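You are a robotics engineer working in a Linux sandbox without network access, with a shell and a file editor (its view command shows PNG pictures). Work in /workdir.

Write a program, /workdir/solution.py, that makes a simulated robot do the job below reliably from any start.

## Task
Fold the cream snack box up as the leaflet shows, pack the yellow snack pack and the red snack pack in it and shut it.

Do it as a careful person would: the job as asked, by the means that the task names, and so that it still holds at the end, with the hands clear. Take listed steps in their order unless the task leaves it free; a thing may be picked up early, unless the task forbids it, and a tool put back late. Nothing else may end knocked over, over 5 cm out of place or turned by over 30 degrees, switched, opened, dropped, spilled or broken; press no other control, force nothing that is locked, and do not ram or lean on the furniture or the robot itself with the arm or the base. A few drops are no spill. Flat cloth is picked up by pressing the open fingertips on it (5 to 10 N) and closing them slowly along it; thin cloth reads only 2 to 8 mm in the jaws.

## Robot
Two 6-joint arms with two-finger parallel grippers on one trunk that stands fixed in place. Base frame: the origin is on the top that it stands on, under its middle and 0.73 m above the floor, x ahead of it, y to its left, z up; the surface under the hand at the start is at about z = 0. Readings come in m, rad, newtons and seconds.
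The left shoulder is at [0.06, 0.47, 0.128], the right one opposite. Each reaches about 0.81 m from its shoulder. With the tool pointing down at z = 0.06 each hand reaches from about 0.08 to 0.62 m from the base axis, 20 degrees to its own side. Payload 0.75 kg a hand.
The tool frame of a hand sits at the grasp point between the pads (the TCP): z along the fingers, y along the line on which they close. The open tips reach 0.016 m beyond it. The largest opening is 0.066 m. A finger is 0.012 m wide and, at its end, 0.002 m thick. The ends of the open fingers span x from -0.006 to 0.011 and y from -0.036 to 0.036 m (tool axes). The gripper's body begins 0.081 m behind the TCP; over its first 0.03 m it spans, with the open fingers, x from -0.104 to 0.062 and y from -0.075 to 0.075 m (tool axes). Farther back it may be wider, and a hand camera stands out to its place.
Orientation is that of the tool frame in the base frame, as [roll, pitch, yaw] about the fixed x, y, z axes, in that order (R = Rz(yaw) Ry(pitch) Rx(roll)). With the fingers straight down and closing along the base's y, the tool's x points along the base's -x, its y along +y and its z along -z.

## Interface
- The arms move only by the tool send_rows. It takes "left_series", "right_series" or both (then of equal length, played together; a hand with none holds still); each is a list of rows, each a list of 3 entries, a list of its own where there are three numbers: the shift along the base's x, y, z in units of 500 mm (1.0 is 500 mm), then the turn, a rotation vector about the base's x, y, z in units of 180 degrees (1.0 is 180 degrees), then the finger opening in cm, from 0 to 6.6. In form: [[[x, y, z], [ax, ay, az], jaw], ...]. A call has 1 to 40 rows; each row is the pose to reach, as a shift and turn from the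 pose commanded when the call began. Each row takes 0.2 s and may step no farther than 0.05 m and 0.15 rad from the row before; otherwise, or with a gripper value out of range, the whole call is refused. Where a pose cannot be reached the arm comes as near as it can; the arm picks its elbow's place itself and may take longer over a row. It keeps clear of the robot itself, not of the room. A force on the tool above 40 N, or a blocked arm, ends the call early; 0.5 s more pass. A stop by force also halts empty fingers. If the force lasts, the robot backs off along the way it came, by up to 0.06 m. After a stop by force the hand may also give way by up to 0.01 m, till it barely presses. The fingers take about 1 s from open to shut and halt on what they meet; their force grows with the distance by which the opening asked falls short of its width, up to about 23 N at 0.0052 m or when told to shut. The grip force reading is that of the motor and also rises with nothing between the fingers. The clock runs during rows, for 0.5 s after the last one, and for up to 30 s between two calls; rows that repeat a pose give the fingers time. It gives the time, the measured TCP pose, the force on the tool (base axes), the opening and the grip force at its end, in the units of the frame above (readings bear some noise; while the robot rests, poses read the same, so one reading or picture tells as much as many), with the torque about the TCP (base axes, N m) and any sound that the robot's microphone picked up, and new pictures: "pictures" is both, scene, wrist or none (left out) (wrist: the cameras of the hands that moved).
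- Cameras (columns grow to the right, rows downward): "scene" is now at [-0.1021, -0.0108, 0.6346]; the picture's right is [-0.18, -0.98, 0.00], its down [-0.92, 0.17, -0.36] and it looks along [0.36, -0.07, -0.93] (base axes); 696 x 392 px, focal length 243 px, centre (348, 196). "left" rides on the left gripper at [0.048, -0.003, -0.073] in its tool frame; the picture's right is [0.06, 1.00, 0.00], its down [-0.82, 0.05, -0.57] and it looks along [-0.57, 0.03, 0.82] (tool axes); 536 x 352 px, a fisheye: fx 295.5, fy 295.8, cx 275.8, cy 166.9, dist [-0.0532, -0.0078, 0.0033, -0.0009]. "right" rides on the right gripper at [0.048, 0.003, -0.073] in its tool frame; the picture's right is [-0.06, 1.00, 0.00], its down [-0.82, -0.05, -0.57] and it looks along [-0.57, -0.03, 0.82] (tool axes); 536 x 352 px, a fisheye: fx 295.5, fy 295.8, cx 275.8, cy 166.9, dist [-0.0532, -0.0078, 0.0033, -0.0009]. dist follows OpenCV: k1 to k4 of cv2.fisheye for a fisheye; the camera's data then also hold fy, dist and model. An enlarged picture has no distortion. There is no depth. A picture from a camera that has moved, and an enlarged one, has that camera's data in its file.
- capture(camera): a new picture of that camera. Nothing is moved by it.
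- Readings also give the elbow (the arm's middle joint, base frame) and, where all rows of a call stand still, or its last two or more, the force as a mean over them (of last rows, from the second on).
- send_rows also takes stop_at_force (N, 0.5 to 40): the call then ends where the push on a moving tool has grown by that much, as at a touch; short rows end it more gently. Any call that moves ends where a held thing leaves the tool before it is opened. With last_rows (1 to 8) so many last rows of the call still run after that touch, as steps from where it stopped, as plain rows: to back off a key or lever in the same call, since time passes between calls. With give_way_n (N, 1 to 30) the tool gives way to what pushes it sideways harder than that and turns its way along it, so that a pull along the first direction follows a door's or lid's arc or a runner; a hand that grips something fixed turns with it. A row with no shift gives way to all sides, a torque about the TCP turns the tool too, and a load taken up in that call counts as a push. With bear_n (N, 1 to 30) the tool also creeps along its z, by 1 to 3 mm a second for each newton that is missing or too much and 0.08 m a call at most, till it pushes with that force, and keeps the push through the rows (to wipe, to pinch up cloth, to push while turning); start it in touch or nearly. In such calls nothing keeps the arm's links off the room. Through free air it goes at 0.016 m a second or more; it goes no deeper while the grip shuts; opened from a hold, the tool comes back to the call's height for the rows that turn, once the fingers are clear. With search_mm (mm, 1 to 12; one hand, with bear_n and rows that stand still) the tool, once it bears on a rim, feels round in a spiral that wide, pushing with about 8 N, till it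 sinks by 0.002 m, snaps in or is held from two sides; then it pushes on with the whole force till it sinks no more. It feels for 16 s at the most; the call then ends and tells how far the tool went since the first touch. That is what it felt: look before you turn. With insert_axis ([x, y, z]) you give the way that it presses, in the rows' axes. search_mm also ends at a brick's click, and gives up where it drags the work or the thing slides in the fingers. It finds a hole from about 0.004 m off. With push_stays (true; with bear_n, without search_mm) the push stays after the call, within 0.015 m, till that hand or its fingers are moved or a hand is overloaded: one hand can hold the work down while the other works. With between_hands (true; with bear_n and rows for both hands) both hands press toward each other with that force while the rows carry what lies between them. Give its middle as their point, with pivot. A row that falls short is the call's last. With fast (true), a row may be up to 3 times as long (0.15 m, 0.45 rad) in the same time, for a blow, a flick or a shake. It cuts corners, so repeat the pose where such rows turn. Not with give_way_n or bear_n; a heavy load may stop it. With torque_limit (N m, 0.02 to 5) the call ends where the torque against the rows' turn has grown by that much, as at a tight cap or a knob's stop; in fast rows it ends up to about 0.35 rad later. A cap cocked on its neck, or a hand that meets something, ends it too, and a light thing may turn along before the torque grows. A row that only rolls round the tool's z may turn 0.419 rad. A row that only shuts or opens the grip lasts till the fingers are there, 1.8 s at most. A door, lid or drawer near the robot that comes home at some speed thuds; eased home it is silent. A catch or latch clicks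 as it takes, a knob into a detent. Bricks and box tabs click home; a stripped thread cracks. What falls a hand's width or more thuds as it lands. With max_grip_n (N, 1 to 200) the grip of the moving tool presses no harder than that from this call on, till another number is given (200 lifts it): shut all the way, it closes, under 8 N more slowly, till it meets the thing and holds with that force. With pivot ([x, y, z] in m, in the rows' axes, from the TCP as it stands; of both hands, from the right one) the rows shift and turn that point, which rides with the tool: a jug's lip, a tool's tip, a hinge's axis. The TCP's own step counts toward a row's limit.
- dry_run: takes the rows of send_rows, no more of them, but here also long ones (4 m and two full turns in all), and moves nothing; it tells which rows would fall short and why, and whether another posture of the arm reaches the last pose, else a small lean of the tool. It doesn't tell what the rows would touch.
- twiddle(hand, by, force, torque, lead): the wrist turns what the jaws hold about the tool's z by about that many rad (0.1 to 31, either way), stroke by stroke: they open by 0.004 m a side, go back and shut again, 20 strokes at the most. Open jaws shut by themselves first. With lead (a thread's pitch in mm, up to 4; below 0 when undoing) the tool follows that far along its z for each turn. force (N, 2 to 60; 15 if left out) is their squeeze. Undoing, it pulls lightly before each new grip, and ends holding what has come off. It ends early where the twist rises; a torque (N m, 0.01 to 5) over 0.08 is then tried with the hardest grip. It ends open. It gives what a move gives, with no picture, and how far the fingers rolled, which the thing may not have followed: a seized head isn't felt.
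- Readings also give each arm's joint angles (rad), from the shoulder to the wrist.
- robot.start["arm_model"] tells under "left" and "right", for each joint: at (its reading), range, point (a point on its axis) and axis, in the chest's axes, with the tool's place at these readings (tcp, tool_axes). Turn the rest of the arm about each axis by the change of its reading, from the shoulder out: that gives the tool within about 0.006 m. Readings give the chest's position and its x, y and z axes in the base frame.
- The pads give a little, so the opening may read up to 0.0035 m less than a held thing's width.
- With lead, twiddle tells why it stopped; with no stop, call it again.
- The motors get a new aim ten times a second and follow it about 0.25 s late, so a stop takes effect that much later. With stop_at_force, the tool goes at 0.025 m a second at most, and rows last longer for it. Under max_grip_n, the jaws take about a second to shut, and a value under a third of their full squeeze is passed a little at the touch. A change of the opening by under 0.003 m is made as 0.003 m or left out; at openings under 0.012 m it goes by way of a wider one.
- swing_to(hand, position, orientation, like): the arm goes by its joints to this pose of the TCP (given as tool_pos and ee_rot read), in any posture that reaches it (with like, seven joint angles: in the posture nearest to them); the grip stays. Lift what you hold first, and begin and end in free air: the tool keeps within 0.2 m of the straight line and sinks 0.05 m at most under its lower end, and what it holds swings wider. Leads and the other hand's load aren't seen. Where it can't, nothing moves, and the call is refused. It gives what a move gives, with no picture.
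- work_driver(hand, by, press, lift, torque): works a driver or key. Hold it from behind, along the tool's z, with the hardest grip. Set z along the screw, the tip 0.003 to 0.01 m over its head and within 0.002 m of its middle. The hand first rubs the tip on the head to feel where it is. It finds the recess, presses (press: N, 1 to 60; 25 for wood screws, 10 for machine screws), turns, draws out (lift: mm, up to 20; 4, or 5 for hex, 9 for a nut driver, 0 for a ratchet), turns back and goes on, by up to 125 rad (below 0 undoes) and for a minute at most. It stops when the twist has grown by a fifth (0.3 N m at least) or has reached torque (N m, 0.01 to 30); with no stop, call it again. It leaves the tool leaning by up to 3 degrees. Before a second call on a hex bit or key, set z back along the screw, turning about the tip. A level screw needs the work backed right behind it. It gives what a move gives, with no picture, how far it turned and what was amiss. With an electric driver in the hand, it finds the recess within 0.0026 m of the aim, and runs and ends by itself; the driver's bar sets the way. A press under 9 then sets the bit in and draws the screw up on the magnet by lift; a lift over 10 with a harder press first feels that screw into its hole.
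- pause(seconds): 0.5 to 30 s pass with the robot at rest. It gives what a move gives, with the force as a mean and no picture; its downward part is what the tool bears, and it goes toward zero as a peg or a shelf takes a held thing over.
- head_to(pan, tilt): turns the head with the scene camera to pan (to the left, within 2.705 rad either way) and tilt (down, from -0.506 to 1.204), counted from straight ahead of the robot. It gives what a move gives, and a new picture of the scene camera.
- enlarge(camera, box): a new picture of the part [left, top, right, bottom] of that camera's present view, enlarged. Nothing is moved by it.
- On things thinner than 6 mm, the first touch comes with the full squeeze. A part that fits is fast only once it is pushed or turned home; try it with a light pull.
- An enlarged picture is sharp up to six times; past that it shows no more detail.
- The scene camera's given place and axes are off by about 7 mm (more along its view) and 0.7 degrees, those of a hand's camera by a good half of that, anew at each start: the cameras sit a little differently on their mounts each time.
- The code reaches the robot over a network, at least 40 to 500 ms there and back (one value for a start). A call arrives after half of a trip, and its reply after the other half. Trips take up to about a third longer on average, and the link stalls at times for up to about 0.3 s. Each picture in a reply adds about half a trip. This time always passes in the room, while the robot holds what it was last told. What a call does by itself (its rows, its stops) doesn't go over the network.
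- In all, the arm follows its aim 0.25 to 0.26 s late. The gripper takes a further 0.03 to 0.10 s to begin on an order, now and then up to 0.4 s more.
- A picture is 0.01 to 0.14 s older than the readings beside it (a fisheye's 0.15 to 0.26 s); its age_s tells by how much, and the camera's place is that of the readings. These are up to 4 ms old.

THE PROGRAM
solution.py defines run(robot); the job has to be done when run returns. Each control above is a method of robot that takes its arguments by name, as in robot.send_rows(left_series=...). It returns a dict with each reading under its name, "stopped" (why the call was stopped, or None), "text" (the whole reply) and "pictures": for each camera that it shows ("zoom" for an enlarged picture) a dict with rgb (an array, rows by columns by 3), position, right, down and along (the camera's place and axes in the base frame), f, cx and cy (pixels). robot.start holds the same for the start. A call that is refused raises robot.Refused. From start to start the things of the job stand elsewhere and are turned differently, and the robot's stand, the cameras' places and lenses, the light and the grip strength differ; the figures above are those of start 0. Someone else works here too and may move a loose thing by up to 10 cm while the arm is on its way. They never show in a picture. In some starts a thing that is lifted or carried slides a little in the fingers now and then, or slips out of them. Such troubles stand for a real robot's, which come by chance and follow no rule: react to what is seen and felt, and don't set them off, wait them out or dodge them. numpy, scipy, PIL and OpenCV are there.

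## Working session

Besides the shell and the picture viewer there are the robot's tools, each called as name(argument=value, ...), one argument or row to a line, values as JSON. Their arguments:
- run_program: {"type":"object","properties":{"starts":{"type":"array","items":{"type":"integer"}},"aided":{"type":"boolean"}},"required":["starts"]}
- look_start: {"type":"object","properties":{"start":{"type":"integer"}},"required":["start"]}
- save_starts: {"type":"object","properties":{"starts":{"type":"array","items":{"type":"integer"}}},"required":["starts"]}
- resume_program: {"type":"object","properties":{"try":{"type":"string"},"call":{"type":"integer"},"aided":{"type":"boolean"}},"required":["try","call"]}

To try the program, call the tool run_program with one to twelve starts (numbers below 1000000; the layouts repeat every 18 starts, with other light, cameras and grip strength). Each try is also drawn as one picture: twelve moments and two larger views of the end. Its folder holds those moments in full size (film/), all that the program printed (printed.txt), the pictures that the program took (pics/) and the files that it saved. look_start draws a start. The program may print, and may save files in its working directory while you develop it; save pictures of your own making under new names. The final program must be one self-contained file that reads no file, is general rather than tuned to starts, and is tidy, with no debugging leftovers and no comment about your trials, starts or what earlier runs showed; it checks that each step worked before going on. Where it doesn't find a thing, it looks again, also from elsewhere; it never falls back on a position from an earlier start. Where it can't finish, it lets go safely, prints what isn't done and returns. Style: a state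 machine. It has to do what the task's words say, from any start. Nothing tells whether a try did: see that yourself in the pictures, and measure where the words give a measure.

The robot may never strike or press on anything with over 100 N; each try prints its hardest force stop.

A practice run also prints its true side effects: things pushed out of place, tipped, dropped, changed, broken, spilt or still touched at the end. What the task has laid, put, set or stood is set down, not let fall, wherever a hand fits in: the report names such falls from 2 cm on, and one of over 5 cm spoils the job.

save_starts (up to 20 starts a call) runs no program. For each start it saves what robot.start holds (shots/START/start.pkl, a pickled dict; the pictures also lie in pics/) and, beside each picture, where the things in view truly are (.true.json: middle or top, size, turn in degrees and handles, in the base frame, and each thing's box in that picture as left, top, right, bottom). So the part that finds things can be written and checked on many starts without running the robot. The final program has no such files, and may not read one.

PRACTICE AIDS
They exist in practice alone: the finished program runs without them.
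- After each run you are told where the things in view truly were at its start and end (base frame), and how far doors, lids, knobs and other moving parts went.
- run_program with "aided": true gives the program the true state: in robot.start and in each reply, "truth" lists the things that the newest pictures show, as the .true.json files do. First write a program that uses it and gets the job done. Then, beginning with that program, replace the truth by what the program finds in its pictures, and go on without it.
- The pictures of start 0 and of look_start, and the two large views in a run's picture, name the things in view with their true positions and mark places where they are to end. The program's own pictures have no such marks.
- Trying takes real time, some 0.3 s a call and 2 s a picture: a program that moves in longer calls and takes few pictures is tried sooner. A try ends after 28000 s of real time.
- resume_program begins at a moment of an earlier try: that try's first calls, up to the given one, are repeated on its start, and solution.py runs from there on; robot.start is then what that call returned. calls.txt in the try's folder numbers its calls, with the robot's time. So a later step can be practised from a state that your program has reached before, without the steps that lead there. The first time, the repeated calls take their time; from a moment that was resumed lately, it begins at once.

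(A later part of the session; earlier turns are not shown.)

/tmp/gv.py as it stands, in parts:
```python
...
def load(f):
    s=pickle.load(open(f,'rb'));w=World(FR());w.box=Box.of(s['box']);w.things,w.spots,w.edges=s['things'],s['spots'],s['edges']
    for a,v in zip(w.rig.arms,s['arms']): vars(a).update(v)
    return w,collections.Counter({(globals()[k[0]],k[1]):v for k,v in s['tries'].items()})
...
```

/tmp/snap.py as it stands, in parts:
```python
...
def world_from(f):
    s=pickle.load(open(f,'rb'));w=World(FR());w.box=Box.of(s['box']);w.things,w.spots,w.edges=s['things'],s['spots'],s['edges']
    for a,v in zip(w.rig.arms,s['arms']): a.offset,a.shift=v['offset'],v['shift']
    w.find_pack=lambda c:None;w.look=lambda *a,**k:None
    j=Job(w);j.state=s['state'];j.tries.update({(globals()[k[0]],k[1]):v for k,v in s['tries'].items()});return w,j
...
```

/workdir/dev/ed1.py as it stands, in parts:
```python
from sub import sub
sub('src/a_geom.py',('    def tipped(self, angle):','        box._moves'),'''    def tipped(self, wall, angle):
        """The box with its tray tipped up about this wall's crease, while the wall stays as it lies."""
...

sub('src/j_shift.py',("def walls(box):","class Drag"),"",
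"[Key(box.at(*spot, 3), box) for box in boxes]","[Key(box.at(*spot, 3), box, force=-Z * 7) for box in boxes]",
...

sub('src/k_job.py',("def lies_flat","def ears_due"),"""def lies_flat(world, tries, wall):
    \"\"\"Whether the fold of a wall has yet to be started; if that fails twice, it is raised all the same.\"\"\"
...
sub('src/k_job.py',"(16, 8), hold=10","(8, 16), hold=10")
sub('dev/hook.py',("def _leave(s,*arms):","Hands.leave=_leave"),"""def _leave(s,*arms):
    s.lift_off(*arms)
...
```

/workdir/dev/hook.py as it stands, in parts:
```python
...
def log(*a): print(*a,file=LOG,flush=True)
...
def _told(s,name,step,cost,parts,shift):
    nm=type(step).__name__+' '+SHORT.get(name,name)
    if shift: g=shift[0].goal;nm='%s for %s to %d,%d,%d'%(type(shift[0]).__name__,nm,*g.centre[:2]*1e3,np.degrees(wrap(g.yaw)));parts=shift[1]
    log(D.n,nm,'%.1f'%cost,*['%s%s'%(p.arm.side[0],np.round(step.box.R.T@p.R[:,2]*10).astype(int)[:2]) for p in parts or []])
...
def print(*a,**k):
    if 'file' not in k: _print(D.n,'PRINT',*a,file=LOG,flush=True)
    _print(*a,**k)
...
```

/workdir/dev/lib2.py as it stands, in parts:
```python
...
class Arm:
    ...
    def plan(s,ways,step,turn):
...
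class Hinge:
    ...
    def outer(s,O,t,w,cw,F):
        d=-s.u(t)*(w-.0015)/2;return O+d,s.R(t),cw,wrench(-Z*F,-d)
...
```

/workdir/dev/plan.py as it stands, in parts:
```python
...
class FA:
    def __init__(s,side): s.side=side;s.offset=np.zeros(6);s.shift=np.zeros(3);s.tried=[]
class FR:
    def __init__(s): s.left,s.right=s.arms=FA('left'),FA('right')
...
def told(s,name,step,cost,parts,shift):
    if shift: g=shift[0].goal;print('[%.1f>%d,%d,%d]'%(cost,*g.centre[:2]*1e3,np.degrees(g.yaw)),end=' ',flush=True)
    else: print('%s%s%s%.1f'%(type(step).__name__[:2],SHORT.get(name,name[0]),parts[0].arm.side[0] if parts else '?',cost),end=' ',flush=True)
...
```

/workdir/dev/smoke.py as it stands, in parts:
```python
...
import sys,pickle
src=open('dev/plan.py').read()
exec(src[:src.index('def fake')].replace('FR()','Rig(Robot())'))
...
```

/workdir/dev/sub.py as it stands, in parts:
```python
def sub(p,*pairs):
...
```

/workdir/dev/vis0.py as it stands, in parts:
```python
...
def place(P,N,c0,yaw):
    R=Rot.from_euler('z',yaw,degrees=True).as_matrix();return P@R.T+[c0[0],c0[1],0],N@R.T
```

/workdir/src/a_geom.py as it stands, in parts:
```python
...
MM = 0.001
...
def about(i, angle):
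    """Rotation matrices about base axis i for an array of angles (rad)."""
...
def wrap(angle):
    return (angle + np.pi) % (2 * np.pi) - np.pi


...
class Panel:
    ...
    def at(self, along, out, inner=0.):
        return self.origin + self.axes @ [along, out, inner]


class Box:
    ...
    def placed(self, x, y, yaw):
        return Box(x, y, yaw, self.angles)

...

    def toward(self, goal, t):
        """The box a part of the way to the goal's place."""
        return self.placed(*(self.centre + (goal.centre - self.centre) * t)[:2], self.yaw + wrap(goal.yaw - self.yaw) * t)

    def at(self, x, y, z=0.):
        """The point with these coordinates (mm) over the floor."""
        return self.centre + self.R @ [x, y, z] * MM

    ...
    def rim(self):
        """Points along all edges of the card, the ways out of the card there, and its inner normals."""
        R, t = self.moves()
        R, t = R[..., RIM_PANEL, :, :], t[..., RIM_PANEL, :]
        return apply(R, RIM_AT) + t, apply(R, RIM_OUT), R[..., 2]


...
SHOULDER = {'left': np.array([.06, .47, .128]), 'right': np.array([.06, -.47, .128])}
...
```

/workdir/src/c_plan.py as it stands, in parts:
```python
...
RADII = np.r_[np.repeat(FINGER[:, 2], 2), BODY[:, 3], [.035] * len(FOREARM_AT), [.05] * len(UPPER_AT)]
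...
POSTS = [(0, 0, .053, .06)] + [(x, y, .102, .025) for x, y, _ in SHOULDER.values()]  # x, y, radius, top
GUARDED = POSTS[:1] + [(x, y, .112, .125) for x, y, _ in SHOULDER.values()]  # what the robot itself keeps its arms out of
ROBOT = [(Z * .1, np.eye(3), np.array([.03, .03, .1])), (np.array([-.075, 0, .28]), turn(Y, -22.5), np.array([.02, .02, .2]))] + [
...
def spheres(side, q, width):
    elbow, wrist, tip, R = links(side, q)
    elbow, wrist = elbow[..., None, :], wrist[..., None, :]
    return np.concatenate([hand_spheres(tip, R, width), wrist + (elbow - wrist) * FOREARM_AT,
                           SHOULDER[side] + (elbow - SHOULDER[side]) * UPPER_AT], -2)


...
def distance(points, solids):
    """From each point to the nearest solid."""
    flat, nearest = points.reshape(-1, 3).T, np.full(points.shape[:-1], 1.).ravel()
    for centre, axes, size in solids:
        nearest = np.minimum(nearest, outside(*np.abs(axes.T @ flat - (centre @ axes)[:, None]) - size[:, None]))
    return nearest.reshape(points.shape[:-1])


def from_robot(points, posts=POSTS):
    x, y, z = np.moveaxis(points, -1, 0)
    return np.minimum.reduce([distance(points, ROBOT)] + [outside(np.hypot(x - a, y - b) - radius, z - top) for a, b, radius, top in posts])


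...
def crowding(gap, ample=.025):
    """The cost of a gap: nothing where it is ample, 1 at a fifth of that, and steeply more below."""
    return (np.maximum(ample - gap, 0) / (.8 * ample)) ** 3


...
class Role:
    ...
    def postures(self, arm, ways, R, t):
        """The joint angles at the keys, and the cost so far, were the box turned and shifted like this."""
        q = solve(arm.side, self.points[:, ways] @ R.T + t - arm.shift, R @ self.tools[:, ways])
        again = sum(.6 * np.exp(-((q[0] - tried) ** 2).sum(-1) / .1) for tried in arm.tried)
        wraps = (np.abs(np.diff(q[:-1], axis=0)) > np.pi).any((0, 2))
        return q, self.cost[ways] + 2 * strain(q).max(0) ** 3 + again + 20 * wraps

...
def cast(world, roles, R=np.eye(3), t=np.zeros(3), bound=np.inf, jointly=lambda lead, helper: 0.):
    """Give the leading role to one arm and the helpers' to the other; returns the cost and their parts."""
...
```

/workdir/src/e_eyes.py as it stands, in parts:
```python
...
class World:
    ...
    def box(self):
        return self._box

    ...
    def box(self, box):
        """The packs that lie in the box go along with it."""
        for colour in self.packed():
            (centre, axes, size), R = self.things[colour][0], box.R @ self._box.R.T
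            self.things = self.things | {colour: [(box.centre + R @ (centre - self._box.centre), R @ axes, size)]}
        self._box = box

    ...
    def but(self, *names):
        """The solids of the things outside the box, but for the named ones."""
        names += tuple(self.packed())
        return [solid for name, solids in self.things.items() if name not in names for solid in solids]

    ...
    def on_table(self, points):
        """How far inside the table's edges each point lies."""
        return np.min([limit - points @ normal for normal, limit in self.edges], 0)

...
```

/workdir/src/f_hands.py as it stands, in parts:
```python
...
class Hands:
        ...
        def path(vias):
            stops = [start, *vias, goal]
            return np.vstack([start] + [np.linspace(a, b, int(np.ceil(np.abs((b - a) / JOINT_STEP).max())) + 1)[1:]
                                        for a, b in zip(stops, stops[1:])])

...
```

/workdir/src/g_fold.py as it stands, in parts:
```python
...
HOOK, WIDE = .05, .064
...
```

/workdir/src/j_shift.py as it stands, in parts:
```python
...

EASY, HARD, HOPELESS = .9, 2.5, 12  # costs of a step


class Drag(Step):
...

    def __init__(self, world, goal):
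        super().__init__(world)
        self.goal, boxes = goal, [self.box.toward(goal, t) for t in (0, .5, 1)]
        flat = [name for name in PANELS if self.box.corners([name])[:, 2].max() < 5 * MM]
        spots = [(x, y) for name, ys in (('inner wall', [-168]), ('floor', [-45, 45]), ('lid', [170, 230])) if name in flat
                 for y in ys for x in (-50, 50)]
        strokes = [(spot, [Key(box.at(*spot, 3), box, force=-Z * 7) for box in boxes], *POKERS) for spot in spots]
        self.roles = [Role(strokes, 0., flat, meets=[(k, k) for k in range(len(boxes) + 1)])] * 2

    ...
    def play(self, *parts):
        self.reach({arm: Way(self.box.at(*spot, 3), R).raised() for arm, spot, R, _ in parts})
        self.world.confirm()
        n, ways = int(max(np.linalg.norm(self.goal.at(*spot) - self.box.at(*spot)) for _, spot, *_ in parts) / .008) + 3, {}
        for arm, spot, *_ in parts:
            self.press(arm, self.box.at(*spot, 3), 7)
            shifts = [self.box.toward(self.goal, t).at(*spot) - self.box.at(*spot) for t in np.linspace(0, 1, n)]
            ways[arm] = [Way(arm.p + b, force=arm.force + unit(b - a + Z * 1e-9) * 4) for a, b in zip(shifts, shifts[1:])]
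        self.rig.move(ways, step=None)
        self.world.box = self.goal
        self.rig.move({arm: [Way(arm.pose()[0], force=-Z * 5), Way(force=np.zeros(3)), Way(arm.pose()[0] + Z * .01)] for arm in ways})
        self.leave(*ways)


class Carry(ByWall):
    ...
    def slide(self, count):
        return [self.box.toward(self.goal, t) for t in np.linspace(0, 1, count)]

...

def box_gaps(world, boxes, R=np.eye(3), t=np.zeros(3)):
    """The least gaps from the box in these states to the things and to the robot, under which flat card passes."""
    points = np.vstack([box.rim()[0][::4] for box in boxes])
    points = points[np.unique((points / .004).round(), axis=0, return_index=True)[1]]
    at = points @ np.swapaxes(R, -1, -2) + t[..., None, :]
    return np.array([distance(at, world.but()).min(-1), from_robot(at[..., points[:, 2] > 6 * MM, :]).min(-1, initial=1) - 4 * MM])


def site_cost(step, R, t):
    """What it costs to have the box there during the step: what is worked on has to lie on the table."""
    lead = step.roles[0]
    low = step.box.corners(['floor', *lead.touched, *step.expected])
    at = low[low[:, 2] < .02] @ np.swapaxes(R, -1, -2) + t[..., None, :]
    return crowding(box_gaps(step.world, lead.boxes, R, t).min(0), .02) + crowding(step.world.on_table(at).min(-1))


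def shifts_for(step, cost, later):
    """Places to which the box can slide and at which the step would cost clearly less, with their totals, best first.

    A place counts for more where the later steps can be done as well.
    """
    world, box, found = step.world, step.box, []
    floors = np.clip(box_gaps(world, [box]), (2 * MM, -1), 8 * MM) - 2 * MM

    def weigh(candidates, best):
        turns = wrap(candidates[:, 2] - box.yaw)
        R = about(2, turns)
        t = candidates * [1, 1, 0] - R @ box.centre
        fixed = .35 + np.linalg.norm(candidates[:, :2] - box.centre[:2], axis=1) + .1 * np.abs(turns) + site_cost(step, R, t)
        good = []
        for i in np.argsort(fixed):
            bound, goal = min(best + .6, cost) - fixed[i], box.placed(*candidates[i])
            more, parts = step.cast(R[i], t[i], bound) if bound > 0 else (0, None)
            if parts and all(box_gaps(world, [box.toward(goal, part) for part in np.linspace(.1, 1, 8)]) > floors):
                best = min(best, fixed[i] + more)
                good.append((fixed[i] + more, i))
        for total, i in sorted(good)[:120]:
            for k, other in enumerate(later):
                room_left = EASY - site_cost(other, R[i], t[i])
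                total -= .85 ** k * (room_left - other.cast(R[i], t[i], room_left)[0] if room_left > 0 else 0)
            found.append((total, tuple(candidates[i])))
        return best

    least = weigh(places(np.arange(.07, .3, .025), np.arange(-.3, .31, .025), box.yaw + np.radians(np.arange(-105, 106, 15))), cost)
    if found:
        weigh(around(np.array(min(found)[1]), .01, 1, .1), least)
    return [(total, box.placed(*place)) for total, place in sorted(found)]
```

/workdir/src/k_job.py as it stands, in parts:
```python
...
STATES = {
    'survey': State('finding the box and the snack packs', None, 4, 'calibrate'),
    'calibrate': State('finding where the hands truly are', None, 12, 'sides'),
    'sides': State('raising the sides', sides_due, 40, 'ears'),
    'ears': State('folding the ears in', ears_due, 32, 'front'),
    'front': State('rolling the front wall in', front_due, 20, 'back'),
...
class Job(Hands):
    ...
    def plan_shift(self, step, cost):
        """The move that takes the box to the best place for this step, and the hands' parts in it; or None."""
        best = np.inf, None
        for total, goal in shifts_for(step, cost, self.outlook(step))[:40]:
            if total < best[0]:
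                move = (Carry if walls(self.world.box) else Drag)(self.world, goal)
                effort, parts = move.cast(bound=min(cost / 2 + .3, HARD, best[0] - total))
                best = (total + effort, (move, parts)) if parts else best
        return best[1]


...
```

View /workdir/runs/084_start49/film.png

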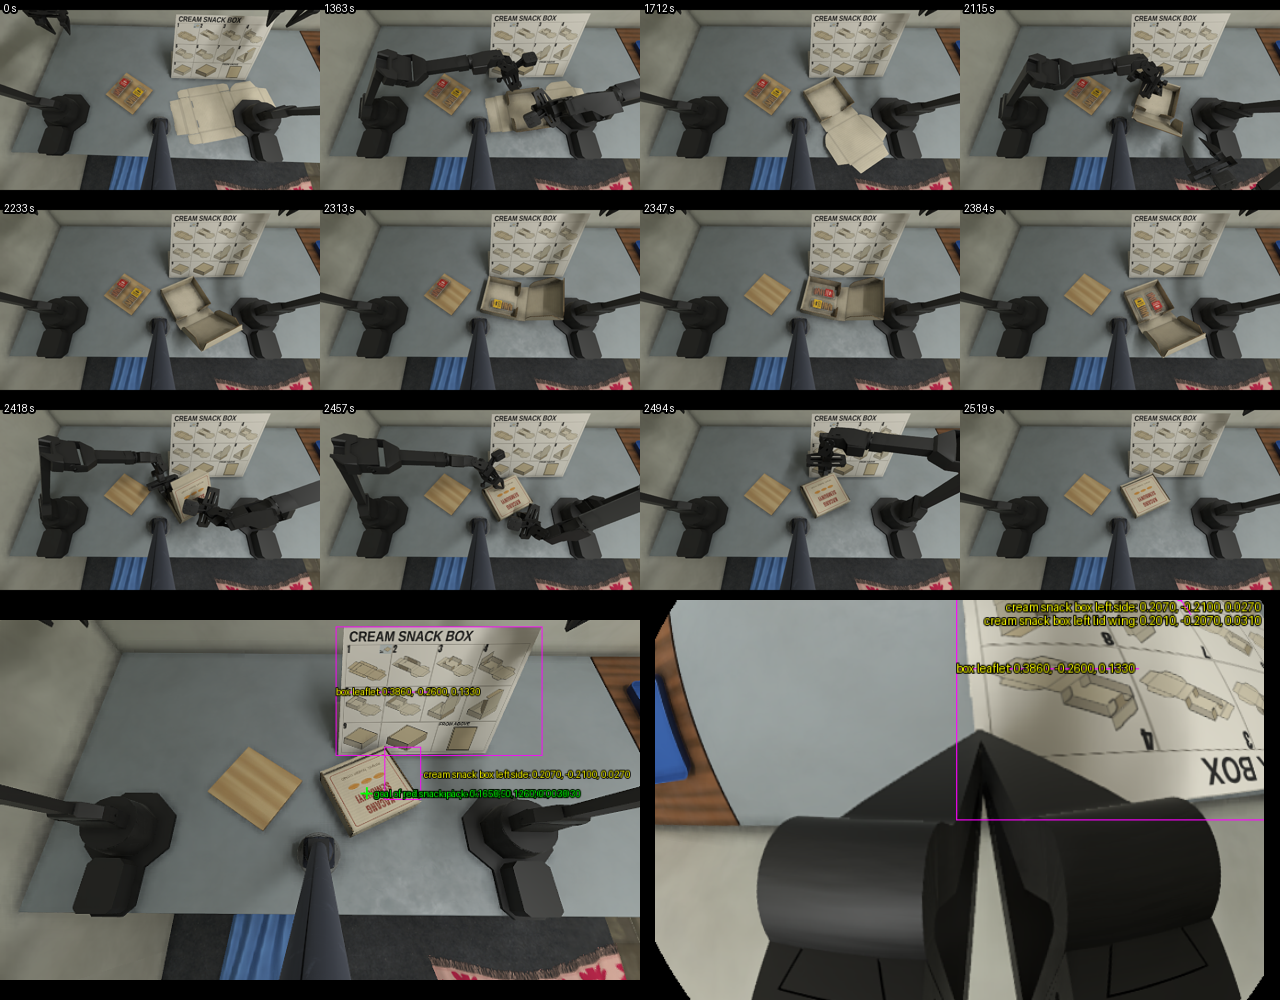

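```bash
cd /workdir; cat > cv.sh <<'E'
#!/bin/bash
# compact view of a run's log
cat runs/$1/log.txt | grep -v "^[0-9]* *\(hooked\|raise\|tipped\|crimp\|seen\|over\|lowered\|astride\|tuck\)\|left the tool\|  cal \|^took\|click" | sed -E 's/ [lr]\[[-0-9 ]*\]//g; s/ @[-0-9,]*//; s/^[0-9]+ +//; s/^look //; s/ ?e-?[0-9]+,-?[0-9]+,-?[0-9.]+//; s/T[0-9]+\(80\) I[0-9]+\(99\)//; s/ side a little/Sl/; s/ side again/Sa/; s/Carry for /C>/; s/ 0\.[89][0-9] $//' | cut -c1-110| tr '\n' ';'; echo
E
chmod +x cv.sh; for s in 37 27 30 41; do echo "=== $s"; ./cv.sh 084_start$s; done
```

```text
=== 37
survey l496,-111e15 b168,259e9 r154,305e11 y185,217e10 edges [];;Raise leftSl 0.1;LS8;Raise LS 0.2;LS90 LF-23 LB-23;C>Raise rightSl to 219,-134,168 34.0;;Raise rightSl 0.1;RS4(0);Raise rightSl 0.7;RS12;Raise RS 0.1;RS91 RF-27 RB-27;Ear RB 0.1;RS80 RB85;C>Ear LB to 184,-84,124 1.6;;Ear LB 0.1;LS79 LB83;Ear LB 0.1;LB94;Ear RB 0.6;RB98(96);Ear RF 0.1;RS75(77) RF90(92);Ear LF 0.5;LS73(77) LF90;Raise rightSa 0.1;RS92;Raise leftSa 0.1;LS90;Tip F 0.0;F13;Raise F 0.2;F50(47);Roll F 0.3;F90 T80 I99;Tip B 0.1;B11;Raise B 0.6;B43 L22;C>Twist LW to 254,-64,124 4.3;;Twist LW 0.1;L20 LW64(67);C>Twist RW to 259,-49,-176 12.0;;Twist RW 0.0;B41 RW65;C>Crimp LW to 194,15,-81 12.0;;Crimp LW 0.1;B44 L22(25) LW93;C>Crimp RW to 155,-89,-117 12.0;RS90? L22(26);Crimp RW 0.1;RW94;Twist P 0.4;B31 L22(27) P67(63);Pack yellow 0.0;B29? L22(27) P67(63);C>Pack red to 269,25,138 2.5;B31(25) L22(28);Pack red 0.9;B27? L26? P65? RW90?;C>Shut L to 254,25,178 1.4;B31(28) L20(25) P67(65);Shut L 0.1;RB96  B89 L38 RW94(91) 0.81 x3; L60 P78 0.87 x3;LB90(92) RB90(97)  B87 L85 P92(79);PressShut L 0.0; L93 P87 LW93(89) RW93(89);T94(80) I99? B88? LW89? RW89?;PRINT The box is folded, packed and shut.;END done LS91 RS91 LF90 RF90 LB90 RB90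 F90 T94 I86 B88 L93 P87 LW93 RW93;
=== 27
survey l452,-188e7 b211,173e5 r256,158e4 y165,184e4 edges [];;Raise leftSl 0.1;LS4;Raise leftSl 0.1;LS9;Raise LS 0.1;LS88 LF-18 LB-18;Raise rightSl 0.5;RS12;Raise RS 0.5;RS90 RF-25 RB-25;Ear LB 0.3;LS79(82) LB87(84);C>Ear RB to 70,-159,-170 4.3;LS79(83);Ear RB 0.1;LS83 RS82(88) RB86(82);Ear RB 0.2;RS79 RB89;Ear LF 0.2;LS72 LF90;C>Ear RF to 105,-199,-164 19.8;;Ear RF 1.7;RS75(77) RF89;Raise leftSa 0.1;LS89;Raise rightSa 0.3;RS91;C>Tip F to 134,-134,120 97.7;;Tip F 0.4;F12;Raise F 0.2;F49;Roll F 0.4;F52(64) T54(-5) I32(80);Roll F 0.7;F90 T79 I100;C>Tip B to 219,-64,130 2.2;;Tip B 0.1;B11;Raise B 0.2;B43 L22;Twist LW 0.0;B41 L20 LW64;C>Twist RW to 205,-49,-174 8.5;;Twist RW 0.1;B38 RW66;C>Crimp LW to 155,-139,-69 12.0;;Crimp LW 0.3;B43 LW93;C>Crimp RW to 130,-114,-113 12.0;;Crimp RW 0.1;L22(24) RW90;Twist P 0.4;B29 P68(64);Pack yellow 0.2;;C>Pack red to 219,-39,177 2.1;;Pack red 0.0;B27?;Shut L 0.3;LS91 LB90(86)  B90 L41 0.86 x3; L60 P78 0.88 x3; B87 L85 P92(85);PressShut L 0.0; L94 P86;T80? I99? B88? P88? LW89?;PRINT The box is folded, packed and shut.;END done LS91 RS90 LF90 RF90 LB90 RB89 F90 T85 I94 B88 L94 P86 LW92 RW90;
=== 30
survey l416,-242e15 b61,184 r98,155e9 y22,209e9 edges []; 1.00 ;Raise leftSl 0.2;LS4;Drag for Raise rightSl to 134,-199,-173 1.7;;Raise rightSl 0.7;;Raise rightSl 0.5;RS12;Raise RS 0.2;RS89 RF-21 RB-21;C>Raise LS to 105,-189,-170 5.6;;Raise leftSl 0.1;LS10;Raise LS 0.1;LS90 LF-24 LB-24;Ear LB 0.4;LS79 LB82;Ear LB 0.5;LB95;Ear RB 0.9;RS82(86) RB88;Ear LF 0.2;LS77 RS82(86) LF99;C>Ear RF to 95,-199,-172 3.8;;Ear RF 1.6;TEXT 348 right hand out of reach, approached as far as the arm can: row 2 (row 2: the arm would meet the robot;PRINT While folding the ears in: a pose was out of reach;TEXT 350 right hand out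 of reach, approached as far as the arm can: row 1 (row 1: the arm would meet the robot;TEXT 352 right hand out of reach, approached as far as the arm can: row 1 (row 1: the arm would meet the robot;TEXT 354 right hand out of reach, approached as far as the arm can: row 1 (row 1: the arm would meet the robot;;C>Ear RF to 145,-274,172 2.9;LS80;C>Ear RF to 85,-159,113 3.5;;Ear RF 0.1;RS77(82) RF87;Raise leftSa 0.3;LS91 RS77(82);Raise rightSa 0.4;RS90;Tip F 0.0;F13;Raise F 0.2;RS88 F49 I1(6);Roll F 0.2;RS90 LF90 RF90 LB95(99) F90 T80 I99 0.73 ;C>Tip B to 155,-149,107 12.6; 0.77 ;Tip B 0.1;B11(8);C>Raise B to 180,-139,109 3.2;;Raise B 0.8;B43 L21;C>Twist LW to 180,-39,146 12.0; 0.76 ;Twist LW 0.0;B41(38) L25? LW66 0.78 ;C>Twist RW to 194,-49,-177 5.1;L21(23);Twist RW 0.0;B39 RW63(70);C>Crimp LW to 105,-189,-72 12.0;RW63(67);Crimp LW 1.0;B44(41) L22(25) LW92;C>Crimp RW to 145,-189,1 12.0;L22(25) 0.77 ;Crimp RW 0.4;RW88(92) 0.77 ;C>Twist P to 219,35,-36 16.6;;Twist P 0.1;B29 P66;Pack yellow 0.0;LB93? RB87?;Pack red 0.0;;C>Shut L to 155,-89,-30 3.8;;Shut L 0.1;RB90(87)  B90 L40 0.74 x3; L61(63) P76(70) 0.91 x3;LB90(93)  B87(96) L85(76) P92(86) LW91(100);PressShut L 0.0; L93 P87;T80? I99? B88? LW89?;PRINT The box is folded, packed and shut.;END done LS91 RS90 LF90 RF90 LB90 RB89 F90 T95 I84 B88 L93 P87 LW91 RW88;
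=== 41
survey l none b171,-186e4 r132,-211e4 y211,-160e5 edges [np.float64(0.33)]; 1.00 ;Raise rightSl 0.7;;Raise rightSl 0.8;RS9;Raise RS 0.2;RS90 RF-23 RB-23;C>Raise leftSl to 180,165,37 21.7;;Raise leftSl 0.3;LS3(0);Raise leftSl 0.4;LS12;Raise LS 0.5;LS89 LF-21 LB-21;Ear RB 0.5;RS78 RB86;Ear LB 0.5;LS79 LB86;Ear LF 0.4;LS75(78) LF94;C>Ear RF to 169,150,-1 25.0;;Ear RF 0.1;RS74(76) RF93;Raise leftSa 0.1;LS90;Raise rightSa 0.1;RS90;C>Tip F to 184,135,-99 60.9;;Tip F 0.0;F9(6);Tip F 0.1;RS88 F18 B-2;Raise F 0.1;F50 B0;Roll F 0.3;RS90 LF90 RF90 F90 T80 I99;C>Tip B to 169,60,-90 2.4;;Tip B 0.0;B15;C>Raise B to 120,215,-104 4.8;;Raise B 0.4;B43 L23;Twist LW 0.6;LW66(64);C>Crimp LW to 169,100,-89 2.7;;Crimp LW 0.1;LW94;C>Twist RW to 180,75,-150 12.0;;Twist RW 0.4;RW65?;C>Crimp RW to 219,60,-89 12.0;;Crimp RW 0.1;RW94;C>Twist P to 180,75,-48 12.0;;Twist P 0.3;B31 P67;Pack yellow 0.1;;Pack red 0.2;;Shut L 0.4;LB90(86) RB90(86)  B89 L39 0.85 x3;LB90(86) RB90(86)  B90 L61 P76(73) 0.84 x3;LB89(86) RB90(86)  B87 L86 P91(102) 0.82 x4;PressShut L 0.1; L94 P86 LW94(89) RW94(89);T80? I99? B88? P88? LW89? RW89?;PRINT The box is folded, packed and shut.;END done LS90 RS91 LF90 RF90 LB89 RB90 F89 T89 I91 B88 L94 P86 LW94 RW94;
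```

```bash
cd /workdir; grep -n "Raise left side a little\|Raise right side a little\|!!" runs/084_start28/log.txt | cut -c1-120; sed -n '140,149p' runs/084_start28/calls.txt | cut -c1-250; grep "TEXT 431\|Ear RF" runs/084_start49/log.txt; cat /tmp/snap.py
```

```text
5:122 Raise left side a little 0.2 r[2 0] l[0 3]
7:140 Raise left side a little 0.6 r[ 1 -3] l[0 6]
8:!! 148 stopped in row 3 (left hand): the force on the tool passed its limit at 40 N (the readings are from after the  
11:160 Drag for Raise left side a little to 159,-184,157 2.3 l[3 2] r[0 0]
13:173 Raise left side a little 0.1 r[1 0] l[-4  4]
17:218 Carry for Raise right side a little to 169,-189,159 2.2 r[0 0]
19:230 Raise right side a little 0.2 r[-1  0] l[1 6]
21:248 Raise right side a little 0.6 r[-2  0] l[1 5]
25:289 Raise right side a little 0.2 r[-1  0] l[2 5]
26:!! 299 stopped in row 4 (left hand): the force on the tool passed its limit at 40 N (the readings are from after the 
29:311 Raise right side a little 0.7 r[-1  0] l[2 5]
73:!! 679 stopped in row 2 (left hand): the held thing left the tool; the commanded pose is now the measured one < run22
78:!! 721 stopped in row 2 (right hand): the held thing left the tool; the commanded pose is now the measured one < run2
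79:!! 724 stopped in row 2 (right hand): the held thing left the tool; the commanded pose is now the measured one < run2
140 281.2 s enlarge
141 287.4 s send_rows
142 291.2 s send_rows
143 295.2 s send_rows
144 295.2 s capture
145 297.8 s send_rows
146 299.5 s send_rows
147 300.7 s send_rows
148 301.9 s send_rows
149 302.7 s send_rows
410 Carry for Ear RF to 80,-214,-176 28.6 r[2 0]
424 Ear RF 1.7 r[-1 -3] l[0 6]
TEXT 431 right hand out of reach, approached as far as the arm can: row 2 (row 2: the arm would meet the robot's body; 
443 Ear RF 2.7 r[-1 -3] l[0 6]
462 Carry for Ear RF to 145,-274,168 3.6 r[-2  3]
478 Ear RF 4.0 r[-1 -2] l[2 7]
499 Carry for Ear RF to 80,-224,-170 4.8 r[-2  0]
512 Ear RF 2.6 r[-3 -3] l[1 6]
import sys;sys.path.insert(0,'dev')
from plan import *
def world_from(f):
    s=pickle.load(open(f,'rb'));w=World(FR());w.box=Box.of(s['box']);w.things,w.spots,w.edges=s['things'],s['spots'],s['edges']
    for a,v in zip(w.rig.arms,s['arms']): a.offset,a.shift=v['offset'],v['shift']
    w.find_pack=lambda c:None;w.look=lambda *a,**k:None
    j=Job(w);j.state=s['state'];j.tries.update({(globals()[k[0]],k[1]):v for k,v in s['tries'].items()});return w,j
def real_arms(w,s):
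    for a,v in zip(w.rig.arms,s['arms']): vars(a).update(v);a.tried=list(v['tried'])
for n in 'pose_at','joints_for': setattr(FA,n,getattr(Arm,n))
FA.joints=lambda a:a.joints_for(a.p,a.R)
```

```bash
cd /workdir; cat > solution.py <<'E'
def run(robot):
    for k,v in robot.start.items():
        if 'force' in k or 'tool_pos' in k or 'joint' in k: print(k,v)
E
cat > /tmp/g.py <<'E'
import sys;sys.path.insert(0,'/tmp')
from snap import *
for f in sys.argv[1:]:
    w,j=world_from('runs/084_start%s.pkl'%f);s=pickle.load(open('runs/084_start%s.pkl'%f,'rb'))
    for a,v in zip(w.rig.arms,s['arms']): a.tried=list(v['tried']) if 'X' in f else []
    st=STATES[j.state].due(w,j.tries);st=st['right front ear'];c,parts=st.cast();print(f,'cost',c,'site',site_cost(st,np.eye(3),np.zeros(3)))
    lead=st.roles[0];p=parts[0];way=[i for i in range(len(lead.plain)) if np.allclose(lead.plain[i],p.R)][0]
    q,_=lead.postures(p.arm,[way],np.eye(3),np.zeros(3));at=spheres(p.arm.side,q[:,0]-p.arm.offset,WIDE)
    for k in range(len(at)):
        g=from_robot(at[k][:-2],GUARDED)-RADII[:-2];i=np.argmin(g);print(k,'q',np.degrees(q[k,0]).round(),'gap %.0f sphere %d'%(g[i]*1e3,i),at[k][i]*1e3)
E
ls runs/084_start49/snap04* runs/084_start30/snap03* runs/084_start27/snap03*; grep -n "Ear RF" runs/084_start{27,30}/log.txt; grep -h "TEXT 431" -A0 runs/084_start49/log.txt; grep -o "out of reach.*" runs/084_start49/printed.txt | head -3
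```

```text
runs/084_start27/snap0308.pkl
runs/084_start27/snap0325.pkl
runs/084_start27/snap0343.pkl
runs/084_start27/snap0361.pkl
runs/084_start27/snap0375.pkl
runs/084_start27/snap0396.pkl
runs/084_start30/snap0311.pkl
runs/084_start30/snap0328.pkl
runs/084_start30/snap0342.pkl
runs/084_start30/snap0360.pkl
runs/084_start30/snap0372.pkl
runs/084_start30/snap0384.pkl
runs/084_start30/snap0399.pkl
runs/084_start49/snap0410.pkl
runs/084_start49/snap0424.pkl
runs/084_start49/snap0443.pkl
runs/084_start49/snap0462.pkl
runs/084_start49/snap0478.pkl
runs/084_start49/snap0499.pkl
runs/084_start27/log.txt:25:294 Carry for Ear RF to 105,-199,-164 19.8 r[-2  0]
runs/084_start27/log.txt:27:308 Ear RF 1.7 r[-1 -3] l[4 4]
runs/084_start30/log.txt:29:328 Carry for Ear RF to 95,-199,-172 3.8 r[2 0]
runs/084_start30/log.txt:31:342 Ear RF 1.6 r[-1 -3] l[1 6]
runs/084_start30/log.txt:38:360 Carry for Ear RF to 145,-274,172 2.9 r[ 2 -3]
runs/084_start30/log.txt:40:372 Carry for Ear RF to 85,-159,113 3.5 r[2 0]
runs/084_start30/log.txt:42:384 Ear RF 0.1 l[-1  0] r[3 0]
TEXT 431 right hand out of reach, approached as far as the arm can: row 2 (row 2: the arm would meet the robot's body; 
out of reach
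out of reach
```

resume_program(
  try="084_start28",
  call=147,
  aided=true,
)

```text
start 28: the program ran to its end; ended at 301 s after 0 calls; force stops 0; side effects: order box is still touched; order box left side is still touched; picture: runs/085_start28/film.png
truly, at the start (base frame, m): cream snack box middle [0.06, -0.191, 0.002], turned -177.0 degrees; yellow snack pack middle [0.051, 0.173, 0.02], turned 24.0 degrees; cream snack box inside top [0.06, -0.193, 0.003], turned -177.0 degrees; red snack pack middle [0.136, 0.214, 0.02], turned 28.0 degrees; cream snack box left lid wing middle [0.181, -0.408, 0.002], turned to 0.0 degrees (shut 90.0, open 0.0); cream snack box left back ear middle [0.185, -0.297, 0.002], turned to 0.0 degrees (shut 90.0, open 0.0); box leaflet middle [0.454, -0.15, 0.133], turned -87.0 degrees; cream snack box lid middle [0.071, -0.41, 0.002], turned to 0.0 degrees (shut 90.0, open 0.0); cream snack box lid flap middle [0.077, -0.513, 0.002], turned to 0.0 degrees (shut 90.0, open 0.0); cream snack box left side middle [0.18, -0.185, 0.002], turned to 0.0 degrees (shut 90.0, open 0.0); cream snack box back wall middle [0.066, -0.303, 0.002], turned to -0.0 degrees (shut 90.0, open 0.0)
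truly, at the end (base frame, m): cream snack box middle [0.053, -0.191, 0.002], turned 179.0 degrees; yellow snack pack middle [0.051, 0.173, 0.02], turned 24.0 degrees; cream snack box inside top [0.053, -0.193, 0.003], turned 179.0 degrees; red snack pack middle [0.136, 0.214, 0.02], turned 28.0 degrees; cream snack box left side middle [0.173, -0.193, 0.002], turned to 0.0 degrees (shut 90.0, open 0.0); cream snack box left back ear middle [0.17, -0.305, 0.002], turned to 0.0 degrees (shut 90.0, open 0.0); cream snack box front wall middle [0.055, -0.079, 0.002], turned to 0.1 degrees (shut 90.0, open 0.0); cream snack box back wall middle [0.051, -0.303, 0.002], turned to 0.0 degrees (shut 90.0, open 0.0); cream snack box wall top middle [0.055, -0.05, 0.002], turned to -0.0 degrees (shut 90.0, open 0.0); cream snack box right side middle [-0.067, -0.189, 0.002], turned to 0.2 degrees (shut 90.0, open 0.0); cream snack box left front ear middle [0.174, -0.08, 0.002], turned to 0.0 degrees (shut 90.0, open 0.0); cream snack box inner wall middle [0.056, -0.021, 0.002], turned to -0.0 degrees (shut 90.0, open 0.0); cream snack box right front ear middle [-0.065, -0.076, 0.002], turned to 0.1 degrees (shut 90.0, open 0.0); cream snack box right back ear middle [-0.068, -0.301, 0.002], turned to 0.2 degrees (shut 90.0, open 0.0); cream snack box left lid wing middle [0.158, -0.415, 0.002], turned to 0.0 degrees (shut 90.0, open 0.0); cream snack box lid middle [0.049, -0.41, 0.002], turned to -0.0 degrees (shut 90.0, open 0.0)
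truly, parts that move: cream snack box left lid wing turns from 90 (shut) to 0 (open) degrees: 0 at the start, 0 to 0 on the way, 0 at the end; cream snack box left back ear turns from 90 (shut) to 0 (open) degrees: 0 at the start, 0 to 0 on the way, 0 at the end; cream snack box lid turns from 90 (shut) to 0 (open) degrees: 0 at the start, 0 to 0 on the way, -0 at the end; cream snack box lid flap turns from 90 (shut) to 0 (open) degrees: 0 at the start, 0 to 0 on the way, 0 at the end; cream snack box left side turns from 90 (shut) to 0 (open) degrees: 0 at the start, 0 to 6.6 on the way, 0 at the end; cream snack box back wall turns from 90 (shut) to 0 (open) degrees: -0 at the start, -0 to -0 on the way, 0 at the end; cream snack box left front ear turns from 90 (shut) to 0 (open) degrees: -0 at the start, -0 to -0 on the way, 0 at the end; cream snack box inner wall turns from 90 (shut) to 0 (open) degrees: -0 at the start, -0 to -0 on the way, -0 at the end
left_tool_pos [0.0585, -0.186, 0.0201]
left_ft_force [-8.6, 1.1, 21.5]
left_gripper_force 25.7
left_joint angles [1.571, 0.813, 0.0, 1.133, 0.014, 0.564, -1.623]
right_tool_pos [0.1744, -0.2323, 0.0238]
right_ft_force [17.8, 2.0, 6.3]
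right_gripper_force 7.7
right_joint angles [0.874, -0.112, 0.0, 2.517, 0.555, 0.661, -1.068]
left joints allow a turn about the tool's z of [0.349, -4.538]
right joints allow a turn about the tool's z of [4.014, -1.92]
```

```bash
cd /workdir; export OMP_NUM_THREADS=1 OPENBLAS_NUM_THREADS=1; python /tmp/g.py 49/snap0424 30/snap0342 27/snap0308 49/snap0512; sed -n '424,433p' runs/084_start49/calls.txt
```

```text
49/snap0424 cost 1.661465251044575 site 0.013531416858940335
0 q [108.   6. 126. -17.  31.  16.] gap 21 sphere 15 [-61.3 -70.9 172.9]
1 q [108.   9. 123. -26.  47.  69.] gap 14 sphere 15 [ 16.1 -73.9 174.1]
2 q [107.   6. 127. -26.  51.  84.] gap 47 sphere 4 [  -9.9 -118.8   60.8]
3 q [111.   0. 134. -26.  50.  88.] gap 87 sphere 4 [ -15.4 -158.4   60.7]
4 q [108.  -2. 120. -13.  45.  10.] gap 21 sphere 15 [-60.6 -71.4 243.4]
30/snap0342 cost 1.6497827730060326 site 0.0
0 q [108.   7. 125. -15.  31.  11.] gap 16 sphere 15 [-54.7 -68.7 170.5]
1 q [108.   9. 122. -26.  46.  65.] gap 11 sphere 15 [ 23.1 -71.2 169.9]
2 q [106.   6. 126. -26.  50.  80.] gap 47 sphere 4 [  -4.8 -118.7   58.3]
3 q [109.   1. 134. -26.  49.  84.] gap 87 sphere 6 [ -16.7 -159.1   79.7]
4 q [108.  -2. 120. -11.  44.   5.] gap 19 sphere 15 [-55.4 -69.2 240.4]
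27/snap0308 cost 1.7162508708683424 site 0.02307711802951359
0 q [106.   3. 130. -10.  28.  -3.] gap 43 sphere 3 [  11.2 -109.7   50.2]
1 q [106.   5. 127. -26.  41.  54.] gap 18 sphere 15 [ 10.8 -78.1 169. ]
2 q [105.   3. 130. -27.  46.  71.] gap 50 sphere 15 [  51.5 -107.5  169.8]
3 q [106.  -3. 138. -28.  45.  74.] gap 91 sphere 15 [  54.6 -148.2  170.2]
4 q [106.  -6. 124.  -7.  43.  -7.] gap 45 sphere 15 [-63.9 -94.7 237.6]
49/snap0512 cost 1.1526091842754327 site 0.13330135269251372
0 q [110.   7. 123. -12.  41.   9.] gap 27 sphere 15 [-76.1 -71.9 166.5]
1 q [106.   8. 122. -17.  51.  58.] gap 16 sphere 15 [ 20.6 -75.9 167.6]
2 q [104.   4. 127. -16.  52.  70.] gap 56 sphere 15 [  55.9 -112.   167.6]
3 q [107.  -2. 135. -16.  51.  73.] gap 89 sphere 8 [  45.1 -247.4  127.2]
4 q [110.  -1. 117. -10.  54.   5.] gap 22 sphere 15 [-75.4 -72.4 237. ]
424 1067.0 s enlarge
425 1073.6 s send_rows
426 1078.5 s send_rows
427 1082.1 s send_rows
428 1082.5 s capture
429 1085.3 s send_rows
430 1087.0 s send_rows
431 1088.3 s send_rows
432 1089.5 s send_rows
433 1090.6 s send_rows
```

```bash
cd /workdir; export OMP_NUM_THREADS=1 OPENBLAS_NUM_THREADS=1; PYTHONPATH=dev python - <<'E'
from sub import sub
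sub('src/c_plan.py',"GUARDED = POSTS[:1] + [(x, y, .112, .125) for x, y, _ in SHOULDER.values()]  # what the robot itself keeps its arms out of",
"GUARDED = POSTS[:1] + [(0, 0, .044, .22)] + [(x, y, .112, .125) for x, y, _ in SHOULDER.values()]  # the robot keeps its arms out of these")
sub('src/a_geom.py','''    def toward(self, goal, t):
        """The box a part of the way to the goal's place."""
        return self.placed(*(self.centre + (goal.centre - self.centre) * t)[:2], self.yaw + wrap(goal.yaw - self.yaw) * t)
''','''    def toward(self, goal, bow, t):
        """The box a part of the way to the goal's place, on a course that bows out by that much."""
        centre = self.centre + np.multiply.outer(t, goal.centre - self.centre) + np.multiply.outer(4 * t * (1 - t), bow)
        return self.placed(*centre.T[:2], self.yaw + wrap(goal.yaw - self.yaw) * t)
''')
sub('src/j_shift.py',"EASY, HARD, HOPELESS = .9, 2.5, 12  # costs of a step\n","""EASY, HARD, HOPELESS = .9, 2.5, 12  # costs of a step
BOWS = [np.zeros(3)] + [about(2, angle) @ X * size for size in (.02, .04, .07) for angle in np.arange(8) * np.pi / 4]
""",
"""    def __init__(self, world, goal):
        super().__init__(world)
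        self.goal, boxes = goal, [self.box.toward(goal, t) for t in (0, .5, 1)]
""","""    def __init__(self, world, goal, bow):
        super().__init__(world)
        self.goal, self.bow, boxes = goal, bow, [self.box.toward(goal, bow, t) for t in (0, .5, 1)]
""","self.box.toward(self.goal, t).at(*spot)","self.box.toward(self.goal, self.bow, t).at(*spot)",
"""    def __init__(self, world, goal):
        super().__init__(world)
        self.goal = goal
""","""    def __init__(self, world, goal, bow):
        super().__init__(world)
        self.goal, self.bow = goal, bow
""","[self.box.toward(self.goal, t) for t in np.linspace(0, 1, count)]","[self.box.toward(self.goal, self.bow, t) for t in np.linspace(0, 1, count)]",
('def box_gaps','def site_cost'),'''def sweep(boxes):
    """Points along the edges of the box in these states."""
    points = np.vstack([box.rim()[0][::4] for box in boxes])
    return points[np.unique((points / .004).round(), axis=0, return_index=True)[1]]


def gaps_of(points, world, R=np.eye(3), t=np.zeros(3)):
    """The least gaps from these points of the box, turned and shifted, to the things and to the robot, under which flat card passes."""
    at = points @ np.swapaxes(R, -1, -2) + t[..., None, :]
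    return np.array([distance(at, world.but()).min(-1), from_robot(at[..., points[:, 2] > 6 * MM, :]).min(-1, initial=1) - 4 * MM])


''',
"crowding(box_gaps(step.world, lead.boxes, R, t).min(0), .02)","crowding(gaps_of(sweep(lead.boxes), step.world, R, t).min(0), .02)",
'''which the step would cost clearly less, with their totals, best first.''','''which the step would cost clearly less: total, place and bow, best first.''',
"""    floors = np.clip(box_gaps(world, [box]), (2 * MM, -1), 8 * MM) - 2 * MM
""","""    rim = sweep([box.placed(0., 0., 0.)])
    floors = np.clip(gaps_of(rim, world, box.R, box.centre), (2 * MM, -1), 8 * MM) - 2 * MM

    def clear_bow(goal):
        for bow in BOWS:
            course = box.toward(goal, bow, np.linspace(.1, 1, 10))
            if all(gaps_of(rim, world, course.R, course.centre).min(1) > floors) and world.on_table(course.centre).min() > .06:
                return bow
""",
("            if parts and all(","            for k, other"),"""            if parts and (bow := clear_bow(goal)) is not None:
                total = fixed[i] + more + 5 * np.linalg.norm(bow)
                best = min(best, total)
                good.append((total, i, bow))
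        for total, i, bow in sorted(good)[:120]:
""","found.append((total, tuple(candidates[i])))","found.append((total, tuple(candidates[i]), tuple(bow)))",
"return [(total, box.placed(*place)) for total, place in sorted(found)]","return [(total, box.placed(*place), np.array(bow)) for total, place, bow in sorted(found)]")
sub('src/k_job.py',"for total, goal in shifts_for","for total, goal, bow in shifts_for","(self.world, goal)","(self.world, goal, bow)")
sub('dev/plan.py',"print('[%.1f>%d,%d,%d]'%(cost,*g.centre[:2]*1e3,np.degrees(g.yaw))","print('[%.1f>%d,%d,%d%s]'%(cost,*g.centre[:2]*1e3,np.degrees(g.yaw),'b%d'%(np.linalg.norm(shift[0].bow)*1e3) if shift[0].bow.any() else '')")
sub('dev/hook.py',"nm='%s for %s to %d,%d,%d'%(type(shift[0]).__name__,nm,*g.centre[:2]*1e3,np.degrees(wrap(g.yaw)))","nm='%s for %s to %d,%d,%d%s'%(type(shift[0]).__name__,nm,*g.centre[:2]*1e3,np.degrees(wrap(g.yaw)),'b%d'%(np.linalg.norm(shift[0].bow)*1e3) if shift[0].bow.any() else '')")
E
grep -n "box_gaps\|toward" src/*.py | cut -c1-140
(python dev/plan.py 13 9 > /tmp/p1.txt 2>&1 & python dev/plan.py 12 4 > /tmp/p2.txt 2>&1; wait); cat /tmp/p1.txt /tmp/p2.txt
```

```text
src/a_geom.py:85:# Card coordinates (mm) of the flat blank: x across, y towards the lid, z = 0 on the table.
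src/a_geom.py:170:    def toward(self, goal, bow, t):
src/h_lid.py:12:    """Orientations with the jaws on either face, pointing at a crease or tilted towards its end, and their costs."""
src/j_shift.py:14:        self.goal, self.bow, boxes = goal, bow, [self.box.toward(goal, bow, t) for t in (0, .5, 1)]
src/j_shift.py:31:            shifts = [self.box.toward(self.goal, self.bow, t).at(*spot) - self.box.at(*spot) for t in np.linspace(0, 1, n)
src/j_shift.py:48:        return [self.box.toward(self.goal, self.bow, t) for t in np.linspace(0, 1, count)]
src/j_shift.py:93:            course = box.toward(goal, bow, np.linspace(.1, 1, 10))
13 95,-253,-168: [2.8>70,-189,-177] Ralr0.6 RaLSl0.5 [7.4>105,-209,-177] Rarr0.2 RaRSr0.3 EaLBr0.2 [3.0>70,-189,-177] EaRBr0.2 EaLFl0.2 [6.2>70,-149,-252b70] EaRFl0.8 RaLS2r0.7 RaRS2l0.7 TiFr0.6 [1.0>85,-189,-213] RaFl0.2 [12.0>145,-74,-213] RoFl0.5 [3.3>145,-139,-243] TiBl0.2 RaBr0.1 [12.0>145,-84,-213] TwLWr0.2 [1.6>169,-49,-183] TwRWr0.0 [3.0>169,-39,-203] CrRWr1.9 [3.1>145,-189,-288b20] CrLWr0.4 [2.5>134,-124,-243] TwPr0.1 Payl0.3 [12.0>169,-39,-183] Parl0.1 [3.5>194,140,-183] ShLr0.3 PrLl0.0 66s
9 115,-201,-167: Ralr0.2 RaLSr0.1 [1.7>155,-174,-212] Rarr0.2 RaRSr0.1 EaLBr0.1 EaRBr0.1 EaRFl0.3 EaLFr0.5 RaLS2r0.1 RaRS2r0.1 [134.6>130,-149,-247] TiFr0.1 RaFl0.4 RoFl0.4 TiBl0.3 RaBr0.7 [12.0>169,-64,-202] TwRWr0.3 TwLWr0.3 [2.0>120,-114,-118b40] CrRWr0.3 [12.0>130,-139,-73b20] CrLWl0.3 [13.9>145,-139,-148] TwPr0.1 Payl0.2 [1.6>219,-49,-178] Parl0.0 ShLr0.4 PrLl0.0 50s
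12 108,-270,169: Ralr0.5 [1.4>105,-209,184] Rarr0.2 RaLSl0.4 RaRSr0.5 EaLBr0.2 [4.0>60,-174,184] EaRBr0.1 EaLFl0.2 [15.0>80,-164,124b70] EaRFl0.3 RaLS2r0.2 RaRS2r0.2 [9.2>70,-164,109] TiFr0.2 RaFl0.4 [4.0>194,0,154b20] RoFl0.1 TiBl0.1 RaBr0.6 [2.1>155,-89,154] TwLWr0.3 TwRWr0.6 CrRWr2.0 [10.7>169,-184,73] CrLWr0.4 [2.9>155,-124,112] TwPr0.1 Payl0.3 [9.2>219,50,157b40] Parl0.0 ShLr0.6 PrLl0.0 60s
4 31,-185,145: [26.8>105,-199,184] Ralr0.1 RaLSr0.2 Rarr0.3 RaRSr0.5 EaLBr0.3 [1.8>60,-174,184] EaRBr0.1 EaLFl0.2 [14.9>85,-164,130b70] EaRFl0.2 RaLS2r0.1 RaRS2r0.1 [26.3>80,-159,115] TiFr0.0 RaFl0.3 [3.3>159,-89,165] RoFl0.2 [17.6>169,-139,111] TiBl0.1 RaBr0.7 [12.0>159,-64,156] TwLWr0.1 TwRWr0.4 [2.0>134,-139,246b20] CrRWr0.2 [12.0>169,-14,162b70] CrLWr2.4 [5.4>169,-84,126] TwPr0.2 Payl0.2 [1.1>169,50,180] Parl0.1 ShLr0.5 PrLl0.0 72s
```

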